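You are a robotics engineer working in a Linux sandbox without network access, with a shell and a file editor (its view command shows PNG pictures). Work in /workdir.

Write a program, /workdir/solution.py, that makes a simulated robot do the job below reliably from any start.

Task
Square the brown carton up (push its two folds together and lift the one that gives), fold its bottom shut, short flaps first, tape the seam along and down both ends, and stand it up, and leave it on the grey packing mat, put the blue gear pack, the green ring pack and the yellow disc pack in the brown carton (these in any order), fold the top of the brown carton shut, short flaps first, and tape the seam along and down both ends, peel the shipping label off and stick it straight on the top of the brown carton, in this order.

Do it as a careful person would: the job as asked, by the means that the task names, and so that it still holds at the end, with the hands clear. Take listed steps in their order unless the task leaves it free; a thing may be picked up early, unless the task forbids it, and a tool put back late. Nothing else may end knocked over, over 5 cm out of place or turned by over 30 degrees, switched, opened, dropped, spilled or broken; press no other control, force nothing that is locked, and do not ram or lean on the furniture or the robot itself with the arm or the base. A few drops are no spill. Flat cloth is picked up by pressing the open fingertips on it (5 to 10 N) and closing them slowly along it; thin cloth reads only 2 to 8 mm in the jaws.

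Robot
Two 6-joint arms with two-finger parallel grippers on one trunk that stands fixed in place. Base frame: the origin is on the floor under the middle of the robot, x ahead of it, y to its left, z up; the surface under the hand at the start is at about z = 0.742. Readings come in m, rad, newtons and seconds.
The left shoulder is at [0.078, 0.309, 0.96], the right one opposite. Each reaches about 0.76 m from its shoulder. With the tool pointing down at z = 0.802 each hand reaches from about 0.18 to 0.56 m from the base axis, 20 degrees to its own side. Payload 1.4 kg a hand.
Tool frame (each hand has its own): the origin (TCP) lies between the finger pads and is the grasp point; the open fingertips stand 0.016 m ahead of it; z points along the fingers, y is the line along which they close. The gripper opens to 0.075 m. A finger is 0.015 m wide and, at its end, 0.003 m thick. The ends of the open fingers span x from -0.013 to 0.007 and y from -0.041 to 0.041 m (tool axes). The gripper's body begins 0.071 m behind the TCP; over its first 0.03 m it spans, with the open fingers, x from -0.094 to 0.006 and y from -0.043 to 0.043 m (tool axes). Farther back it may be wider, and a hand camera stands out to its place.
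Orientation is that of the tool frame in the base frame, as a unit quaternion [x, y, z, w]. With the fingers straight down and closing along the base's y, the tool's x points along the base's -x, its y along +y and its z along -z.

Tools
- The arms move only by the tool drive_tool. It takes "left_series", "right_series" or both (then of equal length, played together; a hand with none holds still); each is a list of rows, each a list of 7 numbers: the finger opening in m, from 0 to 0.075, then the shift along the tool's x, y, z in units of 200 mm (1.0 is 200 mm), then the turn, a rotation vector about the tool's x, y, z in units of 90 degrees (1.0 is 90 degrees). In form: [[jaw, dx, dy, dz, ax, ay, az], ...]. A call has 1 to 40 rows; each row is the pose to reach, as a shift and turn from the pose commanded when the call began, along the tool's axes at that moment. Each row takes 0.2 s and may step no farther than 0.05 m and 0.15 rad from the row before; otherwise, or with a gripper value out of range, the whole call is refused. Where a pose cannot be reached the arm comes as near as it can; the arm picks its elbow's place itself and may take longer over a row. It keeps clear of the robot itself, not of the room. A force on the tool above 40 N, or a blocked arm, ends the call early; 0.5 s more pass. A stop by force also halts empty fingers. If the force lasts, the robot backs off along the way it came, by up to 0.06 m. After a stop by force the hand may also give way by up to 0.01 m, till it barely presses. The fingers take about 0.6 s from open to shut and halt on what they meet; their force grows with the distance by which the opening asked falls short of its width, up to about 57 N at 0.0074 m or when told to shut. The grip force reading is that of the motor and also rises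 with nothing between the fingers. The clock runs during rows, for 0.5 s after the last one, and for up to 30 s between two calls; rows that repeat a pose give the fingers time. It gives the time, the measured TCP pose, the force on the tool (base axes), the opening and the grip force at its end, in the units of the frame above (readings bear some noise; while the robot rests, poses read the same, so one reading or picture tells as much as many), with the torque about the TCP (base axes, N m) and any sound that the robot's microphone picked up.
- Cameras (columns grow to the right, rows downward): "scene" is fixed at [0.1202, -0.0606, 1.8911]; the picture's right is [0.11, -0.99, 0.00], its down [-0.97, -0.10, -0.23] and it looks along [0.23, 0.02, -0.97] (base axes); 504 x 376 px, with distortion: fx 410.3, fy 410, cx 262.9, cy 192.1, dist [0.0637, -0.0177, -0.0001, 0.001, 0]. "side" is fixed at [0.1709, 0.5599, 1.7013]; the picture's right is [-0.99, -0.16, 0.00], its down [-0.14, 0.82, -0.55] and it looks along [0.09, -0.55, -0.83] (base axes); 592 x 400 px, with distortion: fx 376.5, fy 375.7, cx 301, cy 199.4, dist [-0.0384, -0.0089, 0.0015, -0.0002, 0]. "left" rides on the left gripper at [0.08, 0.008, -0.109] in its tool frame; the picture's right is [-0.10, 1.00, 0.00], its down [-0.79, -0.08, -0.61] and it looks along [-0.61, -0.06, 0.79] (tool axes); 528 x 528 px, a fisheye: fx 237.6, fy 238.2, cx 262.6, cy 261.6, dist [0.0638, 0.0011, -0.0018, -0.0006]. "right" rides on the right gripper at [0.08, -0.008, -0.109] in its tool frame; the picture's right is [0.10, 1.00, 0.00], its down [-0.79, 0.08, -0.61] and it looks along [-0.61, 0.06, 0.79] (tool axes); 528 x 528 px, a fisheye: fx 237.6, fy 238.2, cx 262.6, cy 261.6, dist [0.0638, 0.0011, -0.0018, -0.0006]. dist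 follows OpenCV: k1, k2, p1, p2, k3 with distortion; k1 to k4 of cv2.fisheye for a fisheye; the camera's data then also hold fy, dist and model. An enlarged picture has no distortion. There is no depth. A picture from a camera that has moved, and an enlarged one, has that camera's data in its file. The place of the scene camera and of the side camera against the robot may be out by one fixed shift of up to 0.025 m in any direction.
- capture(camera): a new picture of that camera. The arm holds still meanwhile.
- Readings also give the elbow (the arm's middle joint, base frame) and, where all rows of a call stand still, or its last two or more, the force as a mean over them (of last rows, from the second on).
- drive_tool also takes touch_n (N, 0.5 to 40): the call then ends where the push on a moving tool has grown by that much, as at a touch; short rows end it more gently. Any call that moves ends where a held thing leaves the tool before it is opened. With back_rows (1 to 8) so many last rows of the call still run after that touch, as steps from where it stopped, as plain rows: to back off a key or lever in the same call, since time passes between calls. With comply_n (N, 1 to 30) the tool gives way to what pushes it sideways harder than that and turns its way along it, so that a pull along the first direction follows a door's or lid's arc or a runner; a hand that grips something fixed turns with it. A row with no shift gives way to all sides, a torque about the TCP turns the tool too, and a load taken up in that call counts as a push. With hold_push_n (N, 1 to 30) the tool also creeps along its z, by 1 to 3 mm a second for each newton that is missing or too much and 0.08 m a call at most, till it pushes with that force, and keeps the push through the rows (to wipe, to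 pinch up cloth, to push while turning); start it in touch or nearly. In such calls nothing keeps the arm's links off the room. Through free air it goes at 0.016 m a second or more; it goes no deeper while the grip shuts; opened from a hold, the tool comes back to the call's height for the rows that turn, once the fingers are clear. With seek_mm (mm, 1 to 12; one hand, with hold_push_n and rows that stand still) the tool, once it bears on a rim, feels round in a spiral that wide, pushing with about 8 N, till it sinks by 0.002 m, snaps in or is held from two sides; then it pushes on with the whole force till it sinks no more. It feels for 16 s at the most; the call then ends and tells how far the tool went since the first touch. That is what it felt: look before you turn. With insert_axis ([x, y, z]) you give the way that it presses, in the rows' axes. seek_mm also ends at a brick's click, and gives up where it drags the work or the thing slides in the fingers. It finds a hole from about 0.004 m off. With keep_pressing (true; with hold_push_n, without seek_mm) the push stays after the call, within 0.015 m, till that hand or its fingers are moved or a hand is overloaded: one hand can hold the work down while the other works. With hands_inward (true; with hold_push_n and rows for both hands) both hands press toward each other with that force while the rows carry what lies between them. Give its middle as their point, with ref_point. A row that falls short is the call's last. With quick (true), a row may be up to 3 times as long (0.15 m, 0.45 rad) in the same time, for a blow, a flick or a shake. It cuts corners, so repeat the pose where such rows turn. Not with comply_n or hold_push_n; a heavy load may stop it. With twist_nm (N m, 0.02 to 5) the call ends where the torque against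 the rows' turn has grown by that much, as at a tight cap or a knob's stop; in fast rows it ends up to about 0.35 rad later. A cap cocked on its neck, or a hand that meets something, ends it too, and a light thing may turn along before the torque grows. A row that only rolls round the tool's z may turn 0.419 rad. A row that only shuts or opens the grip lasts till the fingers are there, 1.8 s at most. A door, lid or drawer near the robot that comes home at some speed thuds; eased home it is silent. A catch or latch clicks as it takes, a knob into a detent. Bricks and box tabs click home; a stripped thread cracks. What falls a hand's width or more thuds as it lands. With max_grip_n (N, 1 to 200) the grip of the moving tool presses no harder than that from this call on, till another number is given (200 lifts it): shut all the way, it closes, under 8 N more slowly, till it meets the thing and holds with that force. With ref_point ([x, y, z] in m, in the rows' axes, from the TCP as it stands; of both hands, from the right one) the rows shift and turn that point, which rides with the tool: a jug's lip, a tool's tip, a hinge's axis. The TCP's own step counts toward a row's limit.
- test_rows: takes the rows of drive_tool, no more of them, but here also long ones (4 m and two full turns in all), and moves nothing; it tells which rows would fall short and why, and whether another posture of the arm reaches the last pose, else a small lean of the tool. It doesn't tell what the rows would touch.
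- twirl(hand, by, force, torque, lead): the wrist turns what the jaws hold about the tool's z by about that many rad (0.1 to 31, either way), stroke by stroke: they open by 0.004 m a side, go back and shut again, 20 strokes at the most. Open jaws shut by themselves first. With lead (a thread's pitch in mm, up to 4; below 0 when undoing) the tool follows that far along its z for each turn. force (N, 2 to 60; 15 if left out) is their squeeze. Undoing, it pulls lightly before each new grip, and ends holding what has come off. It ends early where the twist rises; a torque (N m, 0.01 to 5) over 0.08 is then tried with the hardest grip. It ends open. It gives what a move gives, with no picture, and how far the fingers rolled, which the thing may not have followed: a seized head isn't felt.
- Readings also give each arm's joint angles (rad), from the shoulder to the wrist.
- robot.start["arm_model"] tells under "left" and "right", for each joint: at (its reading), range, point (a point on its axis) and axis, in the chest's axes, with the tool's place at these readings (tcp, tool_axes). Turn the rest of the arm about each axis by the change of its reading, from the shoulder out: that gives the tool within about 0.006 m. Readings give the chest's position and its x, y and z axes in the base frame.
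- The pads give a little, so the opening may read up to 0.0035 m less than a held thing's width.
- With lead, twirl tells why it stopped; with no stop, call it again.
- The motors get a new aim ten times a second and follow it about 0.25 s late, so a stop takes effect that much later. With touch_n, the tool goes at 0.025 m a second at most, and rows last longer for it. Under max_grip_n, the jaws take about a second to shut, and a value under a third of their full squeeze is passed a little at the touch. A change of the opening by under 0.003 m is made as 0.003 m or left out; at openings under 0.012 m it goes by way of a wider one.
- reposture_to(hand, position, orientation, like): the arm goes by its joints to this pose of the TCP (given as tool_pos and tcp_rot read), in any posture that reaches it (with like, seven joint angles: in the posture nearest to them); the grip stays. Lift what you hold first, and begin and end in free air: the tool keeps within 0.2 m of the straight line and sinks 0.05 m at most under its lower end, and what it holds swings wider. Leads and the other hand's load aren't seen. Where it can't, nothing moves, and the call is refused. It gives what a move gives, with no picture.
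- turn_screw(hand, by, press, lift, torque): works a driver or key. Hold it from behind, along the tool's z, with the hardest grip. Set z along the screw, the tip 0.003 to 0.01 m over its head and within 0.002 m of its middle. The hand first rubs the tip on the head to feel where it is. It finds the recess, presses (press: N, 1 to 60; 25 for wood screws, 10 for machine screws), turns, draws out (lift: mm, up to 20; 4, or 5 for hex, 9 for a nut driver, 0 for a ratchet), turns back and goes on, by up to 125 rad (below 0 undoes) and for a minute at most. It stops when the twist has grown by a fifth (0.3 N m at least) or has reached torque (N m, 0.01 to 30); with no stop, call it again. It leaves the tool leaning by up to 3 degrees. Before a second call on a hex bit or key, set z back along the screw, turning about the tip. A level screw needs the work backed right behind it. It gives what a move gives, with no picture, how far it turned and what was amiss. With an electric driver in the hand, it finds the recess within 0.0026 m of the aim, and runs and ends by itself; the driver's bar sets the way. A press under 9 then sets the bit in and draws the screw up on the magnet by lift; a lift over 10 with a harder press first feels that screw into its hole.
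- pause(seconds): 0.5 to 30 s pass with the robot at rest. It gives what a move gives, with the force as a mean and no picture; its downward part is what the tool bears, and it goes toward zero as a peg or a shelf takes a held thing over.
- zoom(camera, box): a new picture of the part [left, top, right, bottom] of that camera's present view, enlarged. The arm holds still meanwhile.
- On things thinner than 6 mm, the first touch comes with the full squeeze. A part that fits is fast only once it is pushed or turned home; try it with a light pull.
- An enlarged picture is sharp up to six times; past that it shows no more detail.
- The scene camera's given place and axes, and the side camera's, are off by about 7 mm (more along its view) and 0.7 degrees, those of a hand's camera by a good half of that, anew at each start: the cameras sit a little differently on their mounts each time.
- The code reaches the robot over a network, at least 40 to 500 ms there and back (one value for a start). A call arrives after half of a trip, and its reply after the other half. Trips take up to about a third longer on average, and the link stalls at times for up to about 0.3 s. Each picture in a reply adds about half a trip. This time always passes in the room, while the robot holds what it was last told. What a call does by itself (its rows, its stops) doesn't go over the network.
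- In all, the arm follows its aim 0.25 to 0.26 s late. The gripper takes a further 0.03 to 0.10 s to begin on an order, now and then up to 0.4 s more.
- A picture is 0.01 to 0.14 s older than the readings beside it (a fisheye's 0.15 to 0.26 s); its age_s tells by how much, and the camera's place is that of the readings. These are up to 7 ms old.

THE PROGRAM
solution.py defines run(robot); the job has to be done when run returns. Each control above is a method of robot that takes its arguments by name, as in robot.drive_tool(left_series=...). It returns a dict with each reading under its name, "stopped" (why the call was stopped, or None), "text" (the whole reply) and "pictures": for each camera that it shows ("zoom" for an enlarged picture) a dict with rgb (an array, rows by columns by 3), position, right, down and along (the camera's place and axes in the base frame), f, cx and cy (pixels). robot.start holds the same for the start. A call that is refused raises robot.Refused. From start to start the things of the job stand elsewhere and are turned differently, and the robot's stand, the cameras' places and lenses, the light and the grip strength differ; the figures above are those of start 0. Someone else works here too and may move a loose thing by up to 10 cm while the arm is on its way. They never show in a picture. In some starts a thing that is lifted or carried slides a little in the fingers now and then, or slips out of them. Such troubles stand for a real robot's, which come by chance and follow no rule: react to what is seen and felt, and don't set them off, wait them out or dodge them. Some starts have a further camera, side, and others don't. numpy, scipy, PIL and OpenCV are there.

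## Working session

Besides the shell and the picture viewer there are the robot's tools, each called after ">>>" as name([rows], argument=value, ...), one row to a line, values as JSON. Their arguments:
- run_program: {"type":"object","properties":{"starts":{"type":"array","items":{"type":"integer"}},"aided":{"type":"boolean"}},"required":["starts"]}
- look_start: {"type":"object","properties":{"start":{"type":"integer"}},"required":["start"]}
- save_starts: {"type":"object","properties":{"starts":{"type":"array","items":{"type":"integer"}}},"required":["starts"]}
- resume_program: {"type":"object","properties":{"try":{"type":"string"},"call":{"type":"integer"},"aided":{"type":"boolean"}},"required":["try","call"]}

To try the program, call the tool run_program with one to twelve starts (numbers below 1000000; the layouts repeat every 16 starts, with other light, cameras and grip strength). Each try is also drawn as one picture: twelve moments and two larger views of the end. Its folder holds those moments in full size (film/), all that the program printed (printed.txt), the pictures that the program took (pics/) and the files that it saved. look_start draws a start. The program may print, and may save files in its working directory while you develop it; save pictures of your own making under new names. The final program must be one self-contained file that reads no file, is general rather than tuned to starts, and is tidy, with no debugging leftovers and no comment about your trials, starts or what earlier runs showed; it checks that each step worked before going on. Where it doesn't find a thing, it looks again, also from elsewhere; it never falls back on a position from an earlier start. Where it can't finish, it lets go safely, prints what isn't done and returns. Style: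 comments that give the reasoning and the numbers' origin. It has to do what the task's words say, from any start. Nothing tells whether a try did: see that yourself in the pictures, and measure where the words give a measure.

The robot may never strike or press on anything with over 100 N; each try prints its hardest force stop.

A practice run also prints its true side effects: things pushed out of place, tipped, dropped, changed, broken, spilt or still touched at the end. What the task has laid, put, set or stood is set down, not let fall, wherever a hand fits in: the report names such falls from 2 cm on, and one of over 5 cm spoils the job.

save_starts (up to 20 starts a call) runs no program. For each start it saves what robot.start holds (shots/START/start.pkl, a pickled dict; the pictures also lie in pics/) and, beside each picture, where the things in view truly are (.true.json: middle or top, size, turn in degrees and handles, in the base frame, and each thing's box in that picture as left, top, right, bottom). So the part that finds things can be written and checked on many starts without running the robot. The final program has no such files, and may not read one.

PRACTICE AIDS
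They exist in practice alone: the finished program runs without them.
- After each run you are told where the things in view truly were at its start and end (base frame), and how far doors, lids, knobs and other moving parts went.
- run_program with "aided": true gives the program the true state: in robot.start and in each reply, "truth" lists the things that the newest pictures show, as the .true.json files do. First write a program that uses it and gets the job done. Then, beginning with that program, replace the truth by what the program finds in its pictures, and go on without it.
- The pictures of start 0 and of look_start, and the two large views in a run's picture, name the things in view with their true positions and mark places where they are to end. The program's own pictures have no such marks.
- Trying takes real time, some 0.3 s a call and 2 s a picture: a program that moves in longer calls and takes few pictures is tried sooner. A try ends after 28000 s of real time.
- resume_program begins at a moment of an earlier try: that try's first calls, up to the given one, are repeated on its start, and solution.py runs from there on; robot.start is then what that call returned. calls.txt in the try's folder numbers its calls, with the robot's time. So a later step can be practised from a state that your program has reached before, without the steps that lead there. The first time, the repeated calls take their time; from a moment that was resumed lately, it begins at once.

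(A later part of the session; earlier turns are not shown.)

```bash
cd /workdir && cat prog/p4_things.py
```

```text
# ---------------------------------------------------------------------------------------------------------
# The things of the job, as sets of boxes that are fitted to the pictures
# ---------------------------------------------------------------------------------------------------------
def cast(eye, points, frames, halves):
    """Where the rays from the eye through the points enter each box: 1 is at the point, inf is a miss."""
    turned = np.swapaxes(axes(frames), -1, -2).astype(np.float32)
    start = turned @ (eye - place(frames))[..., None].astype(np.float32)
    pace = 1 / (turned @ (points - eye).T.astype(np.float32) + 1e-9)
    middle, reach = -start * pace, halves[:, :, None].astype(np.float32) * np.abs(pace)
    enter, leave = (middle - reach).max(-2), (middle + reach).min(-2)
    return np.where((enter < leave) & (enter > 0), enter, np.float32(np.inf))


def box_edges(halves, spacing):
    """Points along the edges of boxes: the box's number, the place, the direction, and both faces' normals."""
    rows = []
    for part, half in enumerate(halves):
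        for k, i, j in itertools.product(range(3), (-1, 1), (-1, 1)):
            along, one, two = np.roll(np.eye(3), -k, 0) * vec(1, i, j)[:, None]
            count = int(2 * half[k] / spacing)
            rows += [np.r_[part, (one + two + along * u) * half, along, one, two]
                     for u in (np.arange(count) + 0.5) / max(count, 1) * 2 - 1]
    rows = np.array(rows)
    return (rows[:, 0].astype(int), *np.split(rows[:, 1:], 4, 1))


class Thing:
    """A rigid thing. `parts` are its boxes: colour, pose in the thing's frame, half sizes. `unseen` are more
    boxes, which count only for keeping clear; `spheres` stand for it while it is carried."""

    def __init__(self, name, parts, rest_z, spacing=0.006, unseen=(), mass=0, spheres=None):
        self.name, self.rest_z, self.unseen, self.mass, self.spheres = name, rest_z, unseen, mass, spheres
        self.colours, self.local, self.halves = (np.array(column) for column in zip(*parts))
        self.edges = box_edges(self.halves, spacing)
        self.pose, self.form = None, np.zeros(0)        # `form` holds the angles of what can move in it
        self.share = 0                                  # of its outline that fitted at the last look

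    def layout(self, form):
        return self.local

    def frames(self, x):
        """The poses of its boxes, for a twist from where it is thought to be, followed by a form."""
        return nudged(self.pose, x[..., :6])[..., None, :, :] @ self.layout(x[..., 6:])

    def boxes(self):
        return list(zip(self.pose @ self.layout(self.form), self.halves)) + [
            (self.pose @ frame, half) for frame, half in self.unseen]

    def corners(self):
        signs = np.array(list(itertools.product((-1, 1), repeat=3)))
        return np.vstack([carry(frame, signs * half) for frame, half in self.boxes()])

    def outline(self, view, frames):
        """The visible edges beyond which the camera sees the room, another colour or something well behind."""
        part, local, along, one, two = self.edges
        eye, R = place(view.frame), axes(frames)[part]
        points, first, second = (np.einsum("nij,nj->ni", R, v) for v in (local, one, two))
        points += place(frames)[part]
        rim = ((eye - points) * first).sum(1) * ((eye - points) * second).sum(1) < 0
        part, local, along, one, two, points, first, second = (
            column[rim] for column in (*self.edges, points, first, second))
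        inside, outside = (cast(eye, points + way * (first + second), frames, self.halves) for way in (-5e-4, 5e-4))
        distance = norm(points - eye)
        alone = np.isinf(outside.min(0)) | (self.colours[outside.argmin(0)] != self.colours[part])
        keep = ((1 - inside.min(0)) * distance < 0.004) & (alone | ((outside.min(0) - 1) * distance > 0.015))
        colours, alone = self.colours[part[keep]], alone[keep]

        def accept(log_inside, log_outside):
            good = np.zeros(log_inside.shape[:-1], bool)
            for colour in set(colours):
                mine = colours == colour
                good[mine] = view.coloured(log_inside[mine], colour, pale=True) & ~(
                    alone[mine, None] & view.coloured(log_outside[mine], colour))
            return good

        return part[keep], local[keep], along[keep], (one + two)[keep], accept

    def likeness(self, views, spread, rng):
        """A score for guesses: the rays through the thing that show its colour, less those that don't."""
        corners = self.corners()
        points = rng.uniform(corners.min(0) - spread - 0.015, corners.max(0) + spread + 0.015, (300, 3))
        shown = [np.array([view.shows(points, colour) for colour in self.colours]) for view in views]
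        rays = np.arange(len(points))
        most = max(sum((s[0] > 0).sum() for s in shown), 20)

        def score(guesses):
            total = 0
            for view, colours in zip(views, shown):
                depth = cast(place(view.frame), points, self.frames(guesses), self.halves)
                total = total + (colours[depth.argmin(-2), rays] * np.isfinite(depth.min(-2))).sum(-1)
            return total / most

        return lambda guesses: np.concatenate([score(g) for g in np.array_split(guesses, len(guesses) // 100 + 1)])

    def fit(self, views, sd, counts=(), reaches=(6, 4, 3, 2), pivot=None):
        """Corrects pose and form, which may be off by about `sd` (a twist about its origin or a `pivot`, then the
        form's angles). With `counts` a rough search by its colour comes first."""
        x = mean = np.r_[np.zeros(6), self.form]
        modes = np.diag(sd)
        modes[3:6, :3] = 0 if pivot is None else np.cross(modes[3:6, 3:6], place(self.pose) - pivot)
        cov, rng = modes.T @ modes, np.random.default_rng(0)
        if counts:
            x = search(self.likeness(views, 1.5 * sd[:3], rng), mean, cov, counts, rng)
        x, _, self.share = refine(views, self.frames, self.outline, x, mean, cov, reaches)
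        self.pose, self.form = nudged(self.pose, x[:6]), x[6:]
        return self.share

    def merit(self, views):
        """How well the last fit explains the pictures; a true one gives 0.7 or more as a rule."""
        return self.share

    def spot(self, views, mat):
        """Where on the table most pictures show its colour, at about the height of its middle."""
        points = carry(mat, np.moveaxis(np.mgrid[-0.2:0.3:0.008, -0.56:0.6:0.008, 0:1], 0, -1)[:, :, 0])
        points[..., 2] = self.rest_z
        votes = np.array([view.shows(points, self.colours[0]) for view in views])
        agreed = np.where(votes > 0, votes, 2 * votes).sum(0) / (np.abs(votes).sum(0) + 1)
        size = np.sort(self.halves[0])[1] / 0.008
        agreed = ndimage.gaussian_filter(np.maximum(agreed, 0), 0.7 * max(size, 2))
        return points[np.unravel_index(agreed.argmax(), agreed.shape)], agreed.max()


def on_table(shift, yaw):
    """The doubt of a pose on the table; its height and tilt are known but for errors of the cameras."""
    return np.r_[shift, shift, 0.0015, np.radians([0.5, 0.5, yaw])]


def nearest_views(views, point, count):
    return sorted((view for view in views if view.sees(point)), key=lambda v: norm(place(v.frame) - point))[:count]


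# Sizes of the packs, the gun and the feeder were measured in pictures.
PACK_SIZES = {"blue": vec(0.092, 0.048, 0.028), "green": vec(0.094, 0.048, 0.03), "yellow": vec(0.05, 0.05, 0.028)}
PACK_MASSES = {"blue": 0.35, "green": 0.3, "yellow": 0.2}       # weighed in the hand, like the gun
# The gun's frame: x from the handle to the head, y away from the roller's side, z along the roll's axis.
ROLL, ROLLER, HANDLE = vec(0.0368, 0.009, 0.001), vec(0.1415, -0.0505, 0), vec(-0.087, -0.018, 0)
# The feeder's frame: the label sticks out toward -y.
LABEL_HALF, LABEL_PLACE = vec(0.036, 0.023, 0.0003), vec(0, -0.06, 0.038)


def new_pack(colour):
    size = PACK_SIZES[colour]
    end = (size[0] - size[1]) / 2 * X
    return Thing(colour + " pack", [(colour, np.eye(4), size / 2)], TABLE_Z + size[2] / 2, 0.004,
                 mass=PACK_MASSES[colour], spheres=beads(-end, end, 3, 0.028))


def new_gun():
    roll = [("orange", pose(ROLL, turn(Z, angle)), vec(0.053, 0.0106, 0.024)) for angle in np.arange(8) * 22.5]
    spheres = np.vstack([np.c_[ROLL + turn(Z, np.arange(6) * 60) @ X * 0.028, np.full(6, 0.029)],
                         beads(HANDLE - X * 0.055, HANDLE + X * 0.055, 5, 0.017),
                         *(beads(ROLLER + Z * z, vec(0.1, -0.025, z), 3, 0.015) for z in (-0.016, 0.016))])
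    return Thing("gun", roll + [("red", pose(HANDLE), vec(0.064, 0.0095, 0.0155))], TABLE_Z + 0.029,
                 unseen=[(pose((0.12, -0.04, 0)), vec(0.033, 0.023, 0.029))], mass=0.38, spheres=spheres)


def new_feeder():
    parts = [("dark", np.eye(4), vec(0.06, 0.059, 0.0375)), ("white", pose(LABEL_PLACE), LABEL_HALF)]
    return Thing("feeder", parts, TABLE_Z + 0.0375, 0.004)


# The carton, measured in pictures: length and width between its creases, thickness, and the flaps' length.
# The long flaps' creases lie 4 mm farther out than those of the short ones.
LENGTH, WIDTH, THICK, FLAP = 0.22, 0.15, 0.0035, 0.075
LONG_CREASE, SHORT_CREASE = 0.0505, 0.0466
FORM = "shear", "front", "right", "back", "left"


class Carton(Thing):
    """Its frame has x along its length and z toward the end that is being worked on. That end points up when
    the carton stands, and toward the flat pose's -y when it lies. The form holds the angle between its walls
    (90 when square), then the fold of the four flaps of that end and of the far end (0 open, 90 shut), in the
    order front (-y), right (+x), back, left."""

    def __init__(self):
        lengths, creases = (LENGTH, WIDTH) * 2, (LONG_CREASE, SHORT_CREASE) * 2
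        walls = [vec(length, THICK, 2 * crease) / 2 for length, crease in zip(lengths, creases)]
        flaps = [vec(length - 0.007, THICK, FLAP) / 2 for length in lengths]
        super().__init__("carton", [("card", np.eye(4), half) for half in walls + flaps + flaps], MAT_Z, 0.008)
        self.form, self.standing = np.r_[2.0, np.zeros(8)], False

    def layout(self, form):
        shear, none = form[..., 0], 0 * form[..., 0]
        side = np.stack([cosd(shear), sind(shear), none], -1) * WIDTH / 2
        # A lying carton rests on its front wall, so its middle sinks as it shears.
        middle = np.stack([none, (sind(shear) - 1) * WIDTH / 2 * (not self.standing), none], -1)
        walls = np.stack([pose(middle + offset, turn(Z, angle)) for offset, angle in (
            (-side, none), (X * LENGTH / 2, shear), (side, none + 180), (-X * LENGTH / 2, shear + 180))], -3)
        walls = walls @ pose(-Y * THICK / 2)
        creases = np.outer((LONG_CREASE, SHORT_CREASE) * 2, Z)
        near = walls @ pose(creases, turn(X, -form[..., 1:5])) @ pose(Z * FLAP / 2)
        far = walls @ pose(-creases, turn(X, form[..., 5:9])) @ pose(-Z * FLAP / 2)
        return np.concatenate([walls, near, far], -3)

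    def posed(self, pose=None, **angles):
        """A copy that stands otherwise; `angles` may name shear, front, right, back and left."""
        other = copy.copy(self)
        other.pose = self.pose if pose is None else pose
        other.form = np.array([angles.get(name, now) for name, now in itertools.zip_longest(FORM, self.form)])
        return other

    def crease(self, flap):
        """The frame of a flap's crease, by name: x along it, y into the carton, z along the open flap."""
        side = FORM.index(flap) - 1
        return self.pose @ self.layout(self.form)[side] @ pose(Z * self.halves[side, 2])

    def angle(self, name):
        return self.form[FORM.index(name)]

    def scan(self, views, flap):
        """Tries every angle of a flap and keeps the one at which most edges show where they should."""
        def support(angle):
            frames = self.pose @ self.layout(self.posed(**{flap: angle}).form)
            return sum((found[0] == part).sum() - 0.5 * (sought == part).sum() for found, sought in (
                match(view, self.outline, frames, 2) for view in views))

        part, angles = 3 + FORM.index(flap), np.arange(-20, 125 if flap in ("left", "right") else 96, 2.5)
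        supports = ndimage.gaussian_filter1d([support(angle) for angle in angles], 0.5)
        supports += 2 * np.exp(-((angles - self.angle(flap)) / 5) ** 2)     # a hidden flap stays as it is thought to be
        note('   scan', flap, fmt(supports - np.median(supports), 1), level=4)  #dev
        self.form = self.posed(**{flap: angles[supports.argmax()]}).form

    def tape_shows(self, views):
        """Whether the tape's colour shows along the middle of the standing carton's top, if any picture tells."""
        line = carry(self.foot, np.c_[np.linspace(-0.09, 0.09, 10), np.zeros(10), np.full(10, self.corners()[:, 2].max() - MAT_Z)])
        return sum(view.shows(line, "orange").sum() for view in views) > 0

    def merit(self, views):
        """Wrong states share many edges with the true one, so its silhouette has to fit, too. Only the tape tells
        which end of a half-shut carton is up."""
        corners = self.corners()
        points = np.random.default_rng(0).uniform(corners.min(0) - (0.04, 0.04, 0), corners.max(0) + 0.04, (2000, 3))
        frames, both, either = self.pose @ self.layout(self.form), 0, 1
        for view in views:
            hit = np.isfinite(cast(place(view.frame), points, frames, self.halves).min(0))
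            shown = np.where(hit, np.maximum(*(view.shows(points, colour) for colour in ("card", "orange"))), view.shows(points, "card"))
            both, either = both + (hit & (shown > 0)).sum(), either + (hit & (shown < 0) | (shown > 0)).sum()
        upside_down = self.standing and self.form[1] < 20 and self.tape_shows(views)
        return self.share - 2 * max(0.9 - both / either, 0) - 0.3 * upside_down

    def half_turned(self):
        """The same carton, with front and back, and right and left, named the other way round."""
        other = self.posed(self.pose @ pose(0 * Z, turn(Z, 180)))
        other.form = self.form[[0, 3, 4, 1, 2, 7, 8, 5, 6]]
        return other

    def turned_over(self):
        """The same carton, worked on at its other end. It has yet to be laid somewhere."""
        other = copy.copy(self)
        other.form = np.r_[180 - self.form[0], self.form[[7, 6, 5, 8, 3, 2, 1, 4]]]
        return other

    def tumbled(self):
        """How the half-shut carton may come to rest near its place: on its open end, or on a long wall."""
        shut_up, open_up = (self.turned_over(), self) if self.form[5] > 45 else (self, self.turned_over())
        states = [copy.copy(state) for state in (shut_up, open_up, open_up)]
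        for state, yaw, standing in zip(states, (0, 0, 180), (True, False, False)):
            state.lay(*place(self.pose)[:2], wrap(self.yaw + 90, 180) - 90 + yaw, standing)
        return states

    def lay(self, x, y, yaw, standing):
        """Thinks of it as resting on the mat there."""
        self.standing = standing
        height = LONG_CREASE + (THICK / 2 if self.form[5] > 45 else FLAP) if standing else WIDTH / 2 + THICK
        self.pose = flat_pose(x, y, yaw, MAT_Z + height) @ pose(0 * Z, turn(X, 0 if standing else 90))

    @property
    def yaw(self):
        return heading(self.pose[:3, 0])

    @property
    def foot(self):
        """The flat pose on the mat under its middle."""
        return flat_pose(*place(self.pose)[:2], self.yaw, MAT_Z)


def find_anywhere(thing, views, mat, good=0.55):
    """Finds a thing that rests on the table, wherever and however it is turned. Its colour tells about where
    it is; the likeliest turns are then fitted one by one, till the share `good` of its outline fits."""
    point, agreed = thing.spot(views, mat)
    near = nearest_views(views, point, 4)
    thing.share = 0
    if agreed < 0.1 or not near:
        return 0
    if isinstance(thing, Carton):
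        thing.lay(*point[:2], 0, thing.standing)
    else:
        thing.pose = pose(point)
    rng, size, start = np.random.default_rng(0), np.ptp(thing.corners(), axis=0).max(), (thing.pose, thing.form)
    guesses = np.tile(np.r_[np.zeros(6), thing.form], (8, 120, 1))
    guesses[..., 5] = (np.arange(8)[:, None] + rng.random((8, 120))) * math.pi / 4
    guesses[..., :3] = rng.normal(0, 0.008 + 0.1 * size, (8, 120, 3)) * (1, 1, 0) - spin(
        Z, guesses[..., 5]) @ (place(thing.local[0]) * (1, 1, 0))
    scores = thing.likeness(near, size * vec(0.3, 0.3, 0), rng)(np.vstack(guesses)).reshape(8, -1)
    fits = []
    for sector in np.argsort(-scores.max(1)):
        thing.pose, thing.form = nudged(start[0], guesses[sector, scores[sector].argmax(), :6]), start[1]
        thing.fit(near, np.r_[on_table(0.015, 12), np.full(len(thing.form), 0.5)], (300, 120, 120))
        fits.append((thing.share, thing.pose, thing.form))
        if thing.share > good:
            break
    thing.share, thing.pose, thing.form = max(fits, key=lambda fit: fit[0])
    return thing.share


def face_flat_right(carton, views):
    """A flat carton's outline is the same after a half turn, but the dark slots between its upper flaps lie off
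    its middle, toward the left fold."""
    darkness = []
    for way in (1, -1):
        lines = np.array([[(way * (WIDTH - LENGTH) / 2 + x, side * y, 0.011) for x in np.arange(-6, 7) * 0.002]
                          for side in (-1, 1) for y in np.arange(0.06, 0.12, 0.01)])
        points = carry(carton.foot, lines)
        dips = [(np.median(log, -1) - log.min(-1))[view.sees(points).all(-1)]
                for view in views for log in [view.sample(view.log[..., 1], view.project(points))]]
        darkness.append(np.concatenate(dips + [[0]]).mean())
    note('   slots', fmt(darkness, 1, 2), level=2)  #dev
    if darkness[1] > darkness[0]:
        carton.lay(*place(carton.pose)[:2], carton.yaw + 180, False)
        carton.fit(views, np.r_[on_table(0.004, 2), np.full(9, 0.5)])


def look_from(rig, arm, points, distance=(0.22, 0.42), elevation=(35, 80), avoid=()):
    """Takes the hand by a short way to where its camera shows the points and much of the mat's outline, and
    takes a picture. It keeps away from the places of the views `avoid`."""
    for farther in (0, 0.08, 0.2):
        tools, share = viewpoints(rig, arm, points, np.add(distance, farther), np.subtract(elevation, (50 * farther, 0)))
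        if len(tools) > 3:
            break
    else:
        raise Mishap(f"the {arm.name} camera finds no place to look from")
    way = norm((arm.joints(tools)[0] - arm.joints(arm.aim)[0]) * (1, 1, 1, 0.6, 0.6, 0.4))
    merit = 4 * share + in_sight(arm, tools, carry(rig.mat, MAT_POINTS[::6])) - 0.5 * way
    for view in avoid:
        merit -= np.exp(-(norm(carry(tools, camera_place(arm.name)) - place(view.frame)) / 0.15) ** 2)
    rig.travel(arm, tools[merit.argmax()])
    arm.idle = True
    return take_view(rig, arm)


def see(rig, thing, arms, shift=0.008, yaw=4, form=(), scan=(), others=()):
    """Looks at a thing with the cameras of these arms and corrects its pose, which may be off by about so much
    (m, degrees), and its form. The flaps named in `scan` may have any angle, and `others` are further states in
    which it may be. If none of them fits there, they are sought farther off, at last all over the table."""
    size, guesses, seen = np.ptp(thing.corners(), axis=0).max(), [thing, *others], []
    for attempt in range(3):
        for arm in arms:
            seen.append(look_from(rig, arm, guesses[0].corners(), (0.12 + 0.35 * size, 0.22 + 0.7 * size), avoid=seen))
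        views, fits = seen[-len(arms):], []
        for effort in range(3):
            for trial in map(copy.copy, guesses):
                if effort == 2:
                    find_anywhere(trial, views, rig.mat)
                sd = np.r_[on_table(shift + 0.035 * (effort == 1), yaw + 10 * (effort == 1)), form]
                trial.fit(views, sd, (1000, 400, 400, 400) * (effort == 1), (10, 7, 5, 3, 2))
                flaps = FORM[1:] if scan and effort else scan
                for flap in flaps:
                    trial.scan(views, flap)
                if flaps:
                    trial.fit(views, np.r_[on_table(0.003, 2), np.full(9, 2)], reaches=(3, 2))
                fits.append((trial.merit(views), trial))
            merit, best = max(fits, key=lambda fit: fit[0])
            note('   fits', fmt([f for f, _ in fits], 1, 2), level=2 - (effort > 0))  #dev
            if merit > 0.66 - 0.04 * effort - 0.06 * attempt:
                report(rig, best, views, (thing.pose, thing.form))  #dev
                vars(thing).update(vars(best))
                return views
        for arm in rig.arms:
            around = carry(rig.mat, MAT_POINTS[::4] - 0.25 * MIRROR[arm.name] * Y)
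            seen.append(look_from(rig, arm, around, (0.3, 0.55), avoid=seen))
        guesses = sorted(map(copy.copy, guesses), key=lambda guess: -find_anywhere(guess, seen, rig.mat))
    raise Mishap(f"the {thing.name} is not to be seen")


def confirm(rig, arm, thing):
    """A last look from where the hand waits, since someone may have moved the thing meanwhile. Gives the small
    correction by which the hand's way has to be moved."""
    view, before = take_view(rig, arm), (thing.pose, thing.form)
    thing.fit([view], np.r_[on_table(0.004, 2), np.full(len(thing.form), 1)], reaches=(12, 8, 5, 3))
    report(rig, thing, [view], before)  #dev
    if thing.share < 0.25 or norm(place(thing.pose) - place(before[0])) > 0.012:
        thing.pose, thing.form = before
        raise Mishap(f"the {thing.name} is no longer where it was")
    return thing.pose @ inverse(before[0])


# ---------------------------------------------------------------------------------------------------------
# Picking up and setting down
# ---------------------------------------------------------------------------------------------------------
def hovering(T, height=0.06):
    return shifted(T, height * Z)


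def pick_up(rig, arm, thing, grip, opening, width, squeeze=200):
    """Takes a thing at the tool pose `grip`, where it is `width` thick, and lifts it a little."""
    arm.point = TIP
    rig.travel(arm, hovering(grip), opening)
    grip = confirm(rig, arm, thing) @ grip
    rig.settle(arm, hovering(grip, 0.035), 0.002)
    rig.settle(arm, grip, 0.002, step=0.012)
    rig.set_jaw(arm, 0, max_grip_n=squeeze)
    if abs(arm.gap - width) > 0.006:
        rig.set_jaw(arm, opening)
        rig.move({arm: hovering(grip)})
        raise Mishap(f"the {thing.name} wasn't caught")
    rig.things.remove(thing)
    arm.held, arm.load = thing, inverse(arm.pose) @ thing.pose
    rig.move({arm: hovering(grip, 0.04)}, step=0.012, rest=1)
    see_held(rig, arm)


def see_held(rig, arm):
    """Corrects how the load sits in the hand: it sinks round the fingers' pads and may slide between them."""
    thing, view = arm.held, take_view(rig, arm)
    view.frame, thing.pose = view.mount, arm.load
    before = arm.load, thing.form  #dev
    thing.fit([view], np.r_[0.004, 0.002, 0.002, np.radians([0.5, 4, 1])], reaches=(24, 16, 10, 6, 4, 3), pivot=0 * Z)
    report(rig, thing, [view], before)  #dev
    if thing.share > 0.3:
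        arm.load = thing.pose
    thing.pose = arm.pose @ arm.load


def set_down(rig, arm, goal, opening):
    """Lowers the load from just above its goal till it rests there, and draws the hand up."""
    thing, arm.point = arm.held, place(arm.load)
    T = goal @ inverse(arm.load)
    rig.settle(arm, hovering(T, 0.012), 0.002, step=0.012)
    rig.move({arm: shifted(arm.aim, -0.013 * Z)}, step=0.004)
    arm.held = None
    rig.things.append(thing)
    rig.move({arm: arm.aim}, least=2, rest=1)
    thing.pose = flat_pose(*place(arm.pose @ arm.load)[:2], heading((arm.pose @ arm.load)[:3, 0]), place(goal)[2])
    rig.set_jaw(arm, opening)
    rig.move({arm: hovering(arm.aim)}, step=0.015)
    arm.idle = True
```

```bash
cd /workdir && cat prog/p5_carton.py prog/p6_flaps.py
```

```text
# ---------------------------------------------------------------------------------------------------------
# Handling the carton
# ---------------------------------------------------------------------------------------------------------
def see_carton(rig, carton, shift=0.008, yaw=4, shear=3, scan=(), others=()):
    views = see(rig, carton, rig.arms, shift, yaw, np.r_[shear, np.full(8, 2)], scan, others)
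    if carton.standing and carton.pose[1, 0] > 0:       # the front is the long wall that faces the robot
        vars(carton).update(vars(carton.half_turned()))
    return views


def pinch(rig, arm, way):
    """Closes on a flap at the second pose of the way, from where the hand waits at the first."""
    arm.point, opening = 0 * Z, arm.jaw
    rig.move({arm: way[1]}, step=0.012, rest=1)
    rig.set_jaw(arm, 0, max_grip_n=200)
    if not 0.0005 < arm.gap < 0.007:        # the card reads about 0.003
        rig.set_jaw(arm, opening)
        rig.move({arm: way[0]})
        raise Mishap("the flap wasn't caught")


def slide_flat(rig, carton, goal):
    """Takes the flat carton between two fingertips, by its folds or its flaps' edges, and slides it toward the
    goal, turning it by 40 degrees at most. Pressed on from above, it would stick to the mat."""
    by = np.clip(wrap(heading(goal[:3, 0]) - carton.yaw), -40, 40)
    flanks = np.array([(x, y, -1) for x in (0, -1) for y in (-0.47, 0.47)]).T      # the shut fingers' edges

    def grip(arm, feet, quarters, offset, choosy):
        rightward, forward = (turn(Z, -90 * quarters) @ v for v in (X, Y))
        inward = -MIRROR[arm.name] * rightward
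        spot = offset * forward - inward * (LONG_CREASE + FLAP if quarters % 2 else (LENGTH + WIDTH) / 2)
        low = spot[0] < -0.1        # the right part of the flat stands 5 mm off the mat
        spot[2] = 0 if low else 0.0055
        track = np.vstack([carry(feet[0], spot - 0.016 * inward + [0.035 * Z, 0 * Z]), carry(feet, spot)])
        normals, ahead = axes(feet) @ inward, track[-1] - track[2]

        def make(azimuth, tilt, roll):
            R = attitude(heading(track[4] - ARM_BASE[arm.name]) + azimuth, tilt, roll)
            points = leading(R, normals[2])
            rise = rise_of(R, points)
            # The tip has to meet the low edge with its very end, or with a flank that doesn't hang over it.
            good = ((normals[::4] @ R @ flanks / (R @ flanks)[:, 2:]).max((1, 2)) < 0.3) & (rise < 0.0045 - 0.0025 * low)
            # A finger that is pushed along point first digs in where it touches the mat.
            firm = gripping(R, normals[0]) & gripping(R, normals[-1]) & (R[..., 2] @ ahead < 0.15 * norm(ahead) + 0.003)
            return only(good & (firm | (not choosy)), holding(track + rise[:, None, None] * Z, R[:, None], points[:, None])), points

        return *rig.plan(arm, "slide the carton", make, [(-140, 0, 140), (0, 25, 55), (-180, 180)],
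                         dict.fromkeys((0, 1, 4, 6), {}), gap=0, but=["carton"], beside=FAR_AWAY), normals, 3 * normals - 1.5 * low * Z

    def plan(option):
        choosy, share, quarters, offset = option
        feet = blend(carton.foot, flat_pose(*place(goal)[:2], carton.yaw + by, MAT_Z), np.linspace(0, share, 5)[:, None])
        # No corner may swing into the leaflet's foot, 0.19 m behind the mat's middle and to the right of it.
        corners = carry(inverse(rig.mat) @ feet @ inverse(carton.foot), carton.corners())
        excess = np.where(corners[..., 1] < 0.05, corners[..., 0] - 0.18, 0).max(1)
        feet = shifted(feet, -np.outer(np.maximum(excess - max(excess[0], 0), 0), X))
        return {arm: grip(arm, feet, quarters, offset, choosy) for arm in rig.arms}, feet[-1]

    askew = (carton.yaw + by / 2 + 90) / 90
    sides = sorted((n for n in range(-4, 5) if abs(n - askew) < 0.7), key=lambda n: abs(n - askew))
    grips, end = first_of(plan, list(itertools.product((True, False), (1, 0.5), sides, (0, -0.045, 0.045, -0.09, 0.09))))
    for arm, (way, arm.point, _, _) in grips.items():
        rig.travel(arm, way[0], 0)
        rig.settle(arm, way[1], step=0.012)
    rig.move({arm: shifted(way[2], 0.003 * normals[0]) for arm, (way, _, normals, _) in grips.items()},
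             {arm: pushes[0] * Z for arm, (_, _, _, pushes) in grips.items()}, step=0.005)
    rig.move({arm: way[2:] for arm, (way, _, _, _) in grips.items()},
             {arm: pushes for arm, (_, _, _, pushes) in grips.items()}, step=0.01, least=3, rest=2)
    note('   lag', *(fmt(arm.where() - carry(arm.aim, arm.point)) + fmt(arm.force, 1) for arm in grips), level=2)  #dev
    rig.move({arm: shifted(way[-1], np.array([0 * Z, -0.01 * normals[-1], 0.04 * Z - 0.01 * normals[-1]]))
              for arm, (way, _, normals, _) in grips.items()}, {arm: np.zeros((3, 3)) for arm in grips}, least=2)
    carton.lay(*place(end)[:2], heading(end[:3, 0]), False)


def square_up(rig, carton):
    """The lower long flap stands 4 mm proud of the short flap above it. The left fingertip pins that ledge
    while the right hand pushes the right fold in and lifts it. The creases spring back by about 50 degrees,
    so the walls are led on to their stop at 135."""
    left, right = rig.arms
    shear = carton.form[0]
    wall = carton.foot @ pose(-X * WIDTH / 2 * cosd(shear))     # under the middle of the front wall
    ledge = -SHORT_CREASE - FLAP
    swept = wall @ pose((-0.1, 0, 0.08)), vec(0.2, -ledge, 0.07)        # by the rising flaps

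    def make_pin(along, azimuth, tilt, roll):
        # The tip slides in just over the lower flap, till it has pushed the edge of the upper one on by 3 mm.
        R = attitude(carton.yaw + azimuth, tilt, roll)
        points = leading(R, wall[:3, 1])
        spots = np.c_[along, 0 * along + ledge, 0.0045 + rise_of(R, points)]
        track = spots[:, None] + [(0, -0.018, 0.025), (0, -0.014, 0), (0, 0.003, 0)]
        return holding(carry(wall, track), R[:, None], points[:, None]), points

    pin, left.point = rig.plan(left, "pin the carton", make_pin,
                               [(-0.03, 0.015, 0.022), (45, 65, 85), (35, 50, 56), (-105, -90, -75)],
                               {0: {}, 1: {}, 2: {"touched": [swept]}}, gap=0, but=["carton"], beside=FAR_AWAY)

    # The lower one of the open right fingers slips under the fold and follows the right wall round its crease.
    angles = np.linspace(max(shear - 10, 0), 138, 15)
    radius = WIDTH - 0.012 - 0.0002 * np.minimum(angles, 90)
    arc = np.c_[LENGTH / 2 + radius * cosd(angles), 0 * angles, 0.003 + radius * sind(angles)]
    arc = np.vstack([arc[0] + (0.04, 0, 0.025), arc[0] + X * 0.035, arc])
    # Each of the four creases resists with some 0.2 N m more once it has yielded.
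    pushes = np.interp(angles, (20, 90), (0, 5))[:, None] * np.c_[-sind(angles), 0 * angles, cosd(angles)]

    def make_lift(across, azimuth, tilt, side):
        side = np.where(side > 0, 1, -1)
        lower = np.outer(side, Y) * (OPEN / 2 + 0.0015) + TIP
        R = attitude(carton.yaw + azimuth, tilt, 90 * side)
        return holding(carry(wall, across[:, None, None] * Y + arc), R[:, None], lower[:, None]), lower

    lift, right.point = rig.plan(right, "lift the fold", make_lift,
                                 [(-0.04, -0.025, 0.04), (110, 135, 160), (35, 45, 55), (-1, 1)],
                                 {0: {"but": ()}, 1: {}, 2: {}, 11: {}, 16: {}}, gap=OPEN, but=["carton"],
                                 beside=left.spheres(left.joints(pin[2])[0], 0))
    rig.travel(right, lift[0], OPEN)
    rig.travel(left, pin[0], 0)
    rig.settle(left, pin[1], step=0.012)
    rig.shift(left, place(pin[2]) - place(pin[1]), step=0.004)
    rig.move({left: shifted(pin[2], -Z * 0.002)}, {left: 2 * wall[:3, 1] - 8 * Z}, least=4, rest=1)
    rig.settle(right, lift[1], step=0.012)
    pushes = pushes @ axes(wall).T
    rig.move({right: lift[2:7]}, {right: pushes[:5]}, step=0.005)
    rig.move({right: lift[7:]}, {right: pushes[5:]}, step=0.008, rest=6)
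    watch(rig, right, left)  #dev
    back = [k for k in range(13, -1, -1) if angles[k] > 65]
    rig.move({right: lift[2:][back]}, {right: 0 * Z}, step=0.012)
    rig.move({left: [pin[2], pin[0]], right: [right.aim, shifted(right.aim, wall[:3, 0] * 0.03)]},
             {left: np.zeros((2, 3))}, least=2)
    carton.pose = shifted(carton.pose, wall[:3, 0] * WIDTH / 2 * (cosd(84) - cosd(shear)))
    carton.form = carton.posed(shear=84).form


def stand_up(rig, carton, goal):
    """The right hand pinches the upper long flap, carries the lying carton to the goal and swings it up onto its
    far end. The wrist can't make the whole quarter turn, so the hand begins ahead of the flap. In the air the
    carton's weight bends that flap by some 11 degrees; it lands on its front edge and is tipped upright on that."""
    arm = rig.right
    edge = vec(0, -WIDTH / 2 - THICK, -LONG_CREASE - (THICK / 2 if carton.form[5] > 45 else FLAP))
    angles, lifts = vec(0, 15, 35, 55, 70, 70, 80, 90), vec(0, 0.02, 0.035, 0.035, 0.03, 0, 0, 0)
    edges = blend(carton.foot @ pose(-Y * edge[2]), goal @ pose(Y * edge[1]), vec(0, 0.05, 0.4, 0.8, 1, 1, 1, 1)[:, None])
    poses = edges @ pose(np.outer(lifts, Z), turn(X, 90 - angles)) @ pose(-edge)
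    crease = vec(WIDTH / 2 * cosd(carton.form[0]), WIDTH / 2 + THICK / 2, LONG_CREASE)
    level = carton.pose @ pose(crease, turn(X, carton.form[3]))

    def make(along, height, swing, ahead, behind, side):
        grips = pose(np.c_[along, 0 * along, height], turn(Y, swing) @ turn(Z, (side > 0) * 180) @ DOWN)
        leads = (np.outer(ahead, (1, 0.8, 0.4, 0, 0, 0, 0, 0)) - np.outer(behind, (0, 0, 0, 0, 0, 0, 0.4, 1))
                 + (0, 3, 8, 12, 11, 8, 3, 0))
        ways = poses @ pose(crease, turn(X, -leads)) @ grips[:, None]
        first, back = pose(place(level @ grips), axes(ways[:, 0])), (FLAP + 0.026 - height)[:, None]
        return [np.concatenate([shifted(first, back * level[:3, 2])[:, None], first[:, None], ways,
                                shifted(ways[:, -1], back * (Z - 0.5 * goal[:3, 1]))[:, None]], 1)]

    way, = rig.plan(arm, "stand the carton up", make,
                    [(-0.05, 0.01, 0.07), (0.03, 0.042, 0.055), (-25, 0, 45), (15, 22, 32), (0, 2, 14), (-1, 1)],
                    {0: {}, 1: {"but": ()}, 3: {}, 6: {}, 9: {}, 10: {}}, gap=0.06, but=["carton"], beside=FAR_AWAY)
    arm.point = 0 * Z
    rig.park(rig.left)
    rig.travel(arm, way[0], 0.06)
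    pinch(rig, arm, way)
    rig.move({arm: way[2:7]}, step=0.012, rest=2)
    watch(rig, arm)  #dev
    rig.move({arm: way[7:-1]}, step=0.008, rest=2)
    watch(rig, arm)  #dev
    rig.set_jaw(arm, 0.04)
    rig.move({arm: way[-1]})
    carton.lay(*place(goal)[:2], heading(goal[:3, 0]), True)


def swing_upright(rig, carton, goal):
    """Two fingertips squeeze the end walls of the taped carton near its open end, so that it hangs between them as
    on an axle, 0.03 m from its centre of mass. Lifted, it swings upright by itself; if it stands on its flaps, it
    is first tipped past their edge."""
    offset = 0.042 if carton.form[5] > 45 else -0.042
    axle = pose(carry(carton.pose, offset * Z), turn(Z, wrap(carton.yaw + 90, 180) - 90))
    lifted, landed = 0.138, LONG_CREASE + THICK / 2 + abs(offset)       # its corners swing on 0.122 m

    def grip(arm, frames):
        inward = -MIRROR[arm.name] * X
        walls = frames @ pose(-inward * (LENGTH / 2 + THICK))
        track = np.concatenate([walls[:1] @ pose(0.02 * Z - 0.03 * inward), walls, walls[-1:] @ pose(0.02 * Z - 0.03 * inward)])

        def make(azimuth, tilt, roll):
            R = attitude(heading(inward) + azimuth, tilt, roll)
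            points = leading(R, inward)
            return only(gripping(R, inward) & (inward @ R[..., 2].T > 0.55), track @ holding(0 * Z, R, points)[:, None]), points

        checks = {k: {"touched": [(frames[np.clip(k - 1, 0, len(frames) - 1)], vec(LENGTH / 2 + THICK, 0.125, 0.125))]}
                  for k in (0, 1, 5, 7, 8)}
        return *rig.plan(arm, "carry the carton", make, [(-60, 0, 60), (35, 45, 80), (-180, 180)], checks,
                         gap=0, but=["carton"], beside=FAR_AWAY), axes(walls) @ inward

    def plan(side):
        edge = vec(0, side * (WIDTH / 2 + THICK), MAT_Z - place(axle)[2])
        tipped = axle @ pose(edge - turn(X, -side * np.linspace(0, 45 * carton.standing, 4)) @ edge)
        up = pose(np.r_[place(tipped[-1])[:2], MAT_Z + lifted], axes(axle))
        frames = np.array([*tipped, up, hovering(goal, lifted), hovering(goal, landed)])
        return {arm: grip(arm, frames) for arm in rig.arms}

    def lead(part, squeeze, **options):
        rig.move({arm: way[1:-1][part] for arm, (way, _, _) in grips.items()},
                 {arm: squeeze * (inward[part] + 0.1 * Z) for arm, (_, _, inward) in grips.items()}, **options)
        swung(rig)  #dev
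        # Without the carton between them, the soft arms close in by 0.03 m.
        return norm(rig.left.where() - rig.right.where()) > LENGTH - 0.01

    # It swings best over the mat's middle, clear of the leaflet and of the table's edge.
    grips = first_of(plan, (-1, 1) if place(axle)[0] > rig.mat[0, 3] - 0.045 else (1, -1))
    for arm, (way, arm.point, inward) in grips.items():
        rig.travel(arm, way[0], 0)
        rig.settle(arm, shifted(way[1], -0.008 * inward[0]), 0.002, step=0.012)
    lead(0, 1, step=0.004)
    held = (lead(0, 6, least=3, rest=1) and lead(slice(1, 5), 6, step=0.01, least=2)
            and lead(5, 6, step=0.01, rest=10) and lead(6, 6, step=0.005, rest=2))
    rig.move({arm: arm.aim for arm in grips}, dict.fromkeys(grips, 0 * Z), least=3)
    rig.move({arm: shifted(arm.aim, place(way[-1]) - place(way[-2])) for arm, (way, _, _) in grips.items()}, step=0.01)
    if offset < 0:
        carton.form = carton.turned_over().form
    carton.lay(*place(goal)[:2], heading(goal[:3, 0]), True)
    if not held:
        raise Mishap("the carton has slipped")


# ---------------------------------------------------------------------------------------------------------
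# Folding the flaps. A crease springs back to about 0.54 of the largest angle to which it was folded.
# ---------------------------------------------------------------------------------------------------------
# The four edges of the shut fingers: the corner of the tip where each begins, and its direction from there.
FINGER_CORNERS = np.array([(x, y, TIP[2]) for x in (0.005, -0.008) for y in (-0.003, 0.003)])
FINGER_EDGES = np.array([(x, y, -1) for x in (0.03, -0.85) for y in (-0.47, 0.47)])


class Fold:
    """The plan to fold a flap. An edge of the shut fingers, which slants up toward the carton's middle, is laid
    across the flap's free edge and pressed down; later the fingertip comes to lie on the flap's face. Short flaps
    go right down into the carton, so that they come to rest level. Long ones end on the short ones."""

    def __init__(self, rig, arm, carton, flap):
        self.arm, self.carton, self.flap, self.short = arm, carton, flap, flap in ("left", "right")
        self.end, torque = (163, 0.27) if self.short else (89, 0.42)    # N m, measured; alike at all angles
        self.angles = angles = np.linspace(min(carton.angle(flap), 80), self.end, 13 if self.short else 7)
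        crease, overhang = carton.crease(flap), 0.018
        rims = turn(X, -angles) @ (0, -THICK / 2, FLAP)

        def make(along, aside, roll, slant):
            R = turn(Y, aside) @ turn(Z, roll) @ DOWN
            edges = (FINGER_EDGES @ np.swapaxes(R, 1, 2))[..., 1:]
            lowest, rise = heading(edges).argmin(1), slant - heading(edges).min(1)
            extent = norm(edges)[np.arange(len(R)), lowest]
            leads = np.minimum(slant[:, None], 90 - angles)     # of the line from the fingertip to the flap's edge
            tips = rims + along[:, None, None] * X - overhang * turn(X, leads)[..., 1]
            way = crease @ holding(tips, (turn(X, rise) @ R)[:, None], FINGER_CORNERS[lowest, None])
            # On a long flap the push is kept steep, or an empty carton would slide or tip away from it.
            steep = leads if self.short else np.minimum(leads, np.clip(angles, 15, 26))
            levers = (FLAP - overhang * (leads < slant[:, None])) * sind(np.maximum(angles + steep, 28))
            pushes = -(axes(crease) @ turn(X, steep))[..., 2] * (torque / levers)[..., None]
            good = (extent > 0.65) & (heading(edges).max(1) + rise < 269 - self.end) & ((lowest < 2) != self.short)
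            return (only(good, np.concatenate([shifted(way[:, :1], 0.025 * Z), way], 1)), pushes,
                    FINGER_CORNERS[lowest] + FINGER_EDGES[lowest] * (0.6 * overhang / extent)[:, None])

        ranges = [(-0.04, 0, 0.04), (-25, 0, 25), (60, 90, 120), (24, 30, 45)]
        if not self.short:
            s = 1 if (flap == "front") == (arm is rig.left) else -1     # the way along the crease that it points
            ranges = [(-0.07, 0, 0.07), np.sort(vec(-35, -60, -80) * s), vec(-60, 0, 60) + 90 - 90 * s, (28, 30, 33)]
        checks = {k + 1: {"touched": carton.posed(**{flap: angles[max(k, 0)]}).boxes()}
                  for k in (-1, *range(0, len(angles), 2 + self.short))}
        self.way, self.pushes, self.point = rig.plan(arm, f"fold the {flap} flap", make, ranges, checks,
                                                     gap=0, but=["carton"], beside=FAR_AWAY, tip=0.045)

    def spheres(self):
        """Where the arm goes, but for what dips into the carton."""
        spheres = np.vstack(self.arm.spheres(self.arm.joints(self.way[1::3])[0], 0))
        return spheres[spheres[:, 2] > place(self.carton.crease(self.flap))[2]]

    def run(self, rig):
        arm, reached = self.arm, self.angles[0]
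        arm.point = self.point
        rig.travel(arm, self.way[0], 0)
        rig.settle(arm, shifted(self.way[1], 0.004 * Z), 0.002, step=0.01)
        for k in rig.follow(arm, self.way[1:], self.pushes, 0.006, friction=9 if self.short else 0.5):
            reached = self.angles[k]
        watch(rig, *rig.arms)  #dev
        rest = 0.54 * reached
        back = list(self.way[1:][(self.angles > rest - 20) & (self.angles <= reached)][::-1])
        rig.move({arm: back + [shifted(back[-1], 0.025 * Z)]}, {arm: np.zeros((len(back) + 1, 3))}, step=0.012)
        self.carton.form = self.carton.posed(**{self.flap: rest}).form
        if reached < self.angles[-2]:
            raise Mishap(f"the {self.flap} flap is caught")


class Pinch:
    """The plan to pinch a long flap and to lead it through some states of the carton. A push on a flap would slide or
    tip the light carton; the pinch turns it while the hand bears straight down."""
    OPENING = 0.03

    def __init__(self, rig, arm, flap, states, beside=FAR_AWAY, enough=0.1):
        self.rig, self.arm = rig, arm
        frames = np.array([state.crease(flap) @ pose(0 * Z, turn(X, -state.angle(flap))) for state in states])

        def make(end, along, height, tilt, side, lead):
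            grips = pose(np.c_[np.sign(end) * along, 0 * along, height], attitude(180 * (end > 0), tilt, 180 * (side > 0)))
            held = frames @ grips[:, None]
            held[:, 0, :3, :3] = turn(frames[0, :3, 0], -lead) @ axes(held[:, 0])    # the jaws may begin ahead of the flap
            clear = held @ pose(-Z * 0.055)
            return [np.concatenate([clear[:, :1], held, clear[:, -1:]], 1)]

        checks = {0: {"touched": states[0].boxes()}, len(states) + 1: {"touched": states[-1].boxes()}}
        for k, state in enumerate(states):
            others = [box for part, box in enumerate(state.boxes()) if part != 3 + FORM.index(flap)]
            checks[k + 1] = {"touched": others, "gap": self.OPENING * (state in (states[0], states[-1]))}
        self.way, = rig.plan(arm, f"pinch the {flap} flap", make,
                             [(-1, 1), (0.03, 0.09, 0.1), (0.04, 0.055, 0.064), (0, 55, 110), (-1, 1), (0, 0, 20)],
                             dict(sorted(checks.items())), enough, gap=self.OPENING, but=["carton"], tip=0, beside=beside)

    def take(self):
        rig, arm = self.rig, self.arm
        arm.point = 0 * Z
        rig.travel(arm, self.way[0], self.OPENING)
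        pinch(rig, arm, self.way)

    def lead(self, weight, way=None, **options):
        way = self.way[2:-1] if way is None else way
        self.rig.move({self.arm: way}, {self.arm: np.tile(-weight * Z, (len(way), 1))}, least=3, **options)

    def let_go(self):
        rig, arm = self.rig, self.arm
        rig.move({arm: arm.aim}, {arm: 0 * Z}, least=2)
        rig.set_jaw(arm, self.OPENING)
        rig.move({arm: self.way[-1]}, step=0.015)


def fold_long_flap(rig, carton, flap):
    """At about 75 degrees the lower finger comes to lie on the end wall."""
    angles = carton.angle(flap), *np.linspace(max(carton.angle(flap), 0), 74, 5)[1:], 41
    states = [carton.posed(**{flap: angle}) for angle in angles]
    grip = first_of(lambda option: Pinch(rig, option[1], flap, states, enough=option[0]),
                    list(itertools.product((0.4, 0.05), rig.arms)))
    rig.park(rig.other(grip.arm))
    grip.take()
    # The soft wrist trails by some 5 degrees under the crease's torque.
    grip.lead(6, [*grip.way[2:-2], blend(*grip.way[-4:-2], 1.35)], step=0.008, rest=2)
    watch(rig, grip.arm)  #dev
    grip.lead(3, grip.way[-2:-1], step=0.012)
    grip.let_go()
    carton.form = states[-1].form


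def drag_carton(rig, carton, goal):
    """Draws the standing carton along by a long flap, turning it by 45 degrees at most."""
    by = np.clip(wrap(heading(goal[:3, 0]) - carton.yaw), -45, 45)

    def plan(option):
        share, flap, arm = option
        feet = blend(carton.foot, flat_pose(*place(goal)[:2], carton.yaw + by, MAT_Z), np.linspace(0, share, 3)[:, None])
        states = [carton.posed(foot @ inverse(carton.foot) @ carton.pose) for foot in feet]
        return Pinch(rig, arm, flap, states), states[-1]

    grip, end = first_of(plan, list(itertools.product((1, 0.5), ("front", "back"), rig.arms)))
    rig.park(rig.other(grip.arm))
    grip.take()
    grip.lead(0, step=0.008, rest=3)
    grip.let_go()
    carton.pose = end.pose


def back_left_wall(rig, carton, fold):
    """The left fingertip stands against the left wall, across from where the folding one will end."""
    arm, wall = rig.left, carton.crease("left")
    inward = wall[:3, 1]

    def make(along, depth, azimuth, tilt, roll):
        R = attitude(carton.yaw + azimuth, tilt, roll)
        points = leading(R, inward)
        touch = holding(carry(wall, np.c_[along, 0 * along - THICK / 2, -depth]), R, points)
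        return np.stack([shifted(touch, -0.025 * inward), touch], 1), points

    middle = carry(inverse(wall), carry(fold.way[-1], fold.point))[0]
    way, arm.point = rig.plan(arm, "back the carton", make,
                              [middle + vec(-0.008, 0, 0.008), (0.035, 0.045, 0.06), (-50, 0, 50), (45, 65, 90), (-180, 180)],
                              {0: {}, 1: {}}, gap=0, touched=carton.boxes(), but=["carton"], beside=fold.spheres())
    rig.travel(arm, way[0], 0)
    rig.settle(arm, way[1], step=0.008)
    return way[0]


def fold_short_flap(rig, carton, flap, light):
    """The left hand can't reach down into the carton, so the right one folds both short flaps. These take an outward
    push in the end, from which a light carton would tip. For the left flap a fingertip backs it; for the right one
    the left hand pinches the front flap, leans it out of the way and bears down on it."""
    fold = Fold(rig, rig.right, carton, flap)
    if not light:
        rig.park(rig.left)
        return fold.run(rig)
    rig.park(rig.right)
    if flap == "left":
        clear = back_left_wall(rig, carton, fold)
        fold.run(rig)
        return rig.move({rig.left: clear})
    grip = Pinch(rig, rig.left, "front", [carton, carton.posed(front=-5)], fold.spheres())
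    grip.take()
    grip.lead(5, rest=1)
    fold.run(rig)
    grip.let_go()
```

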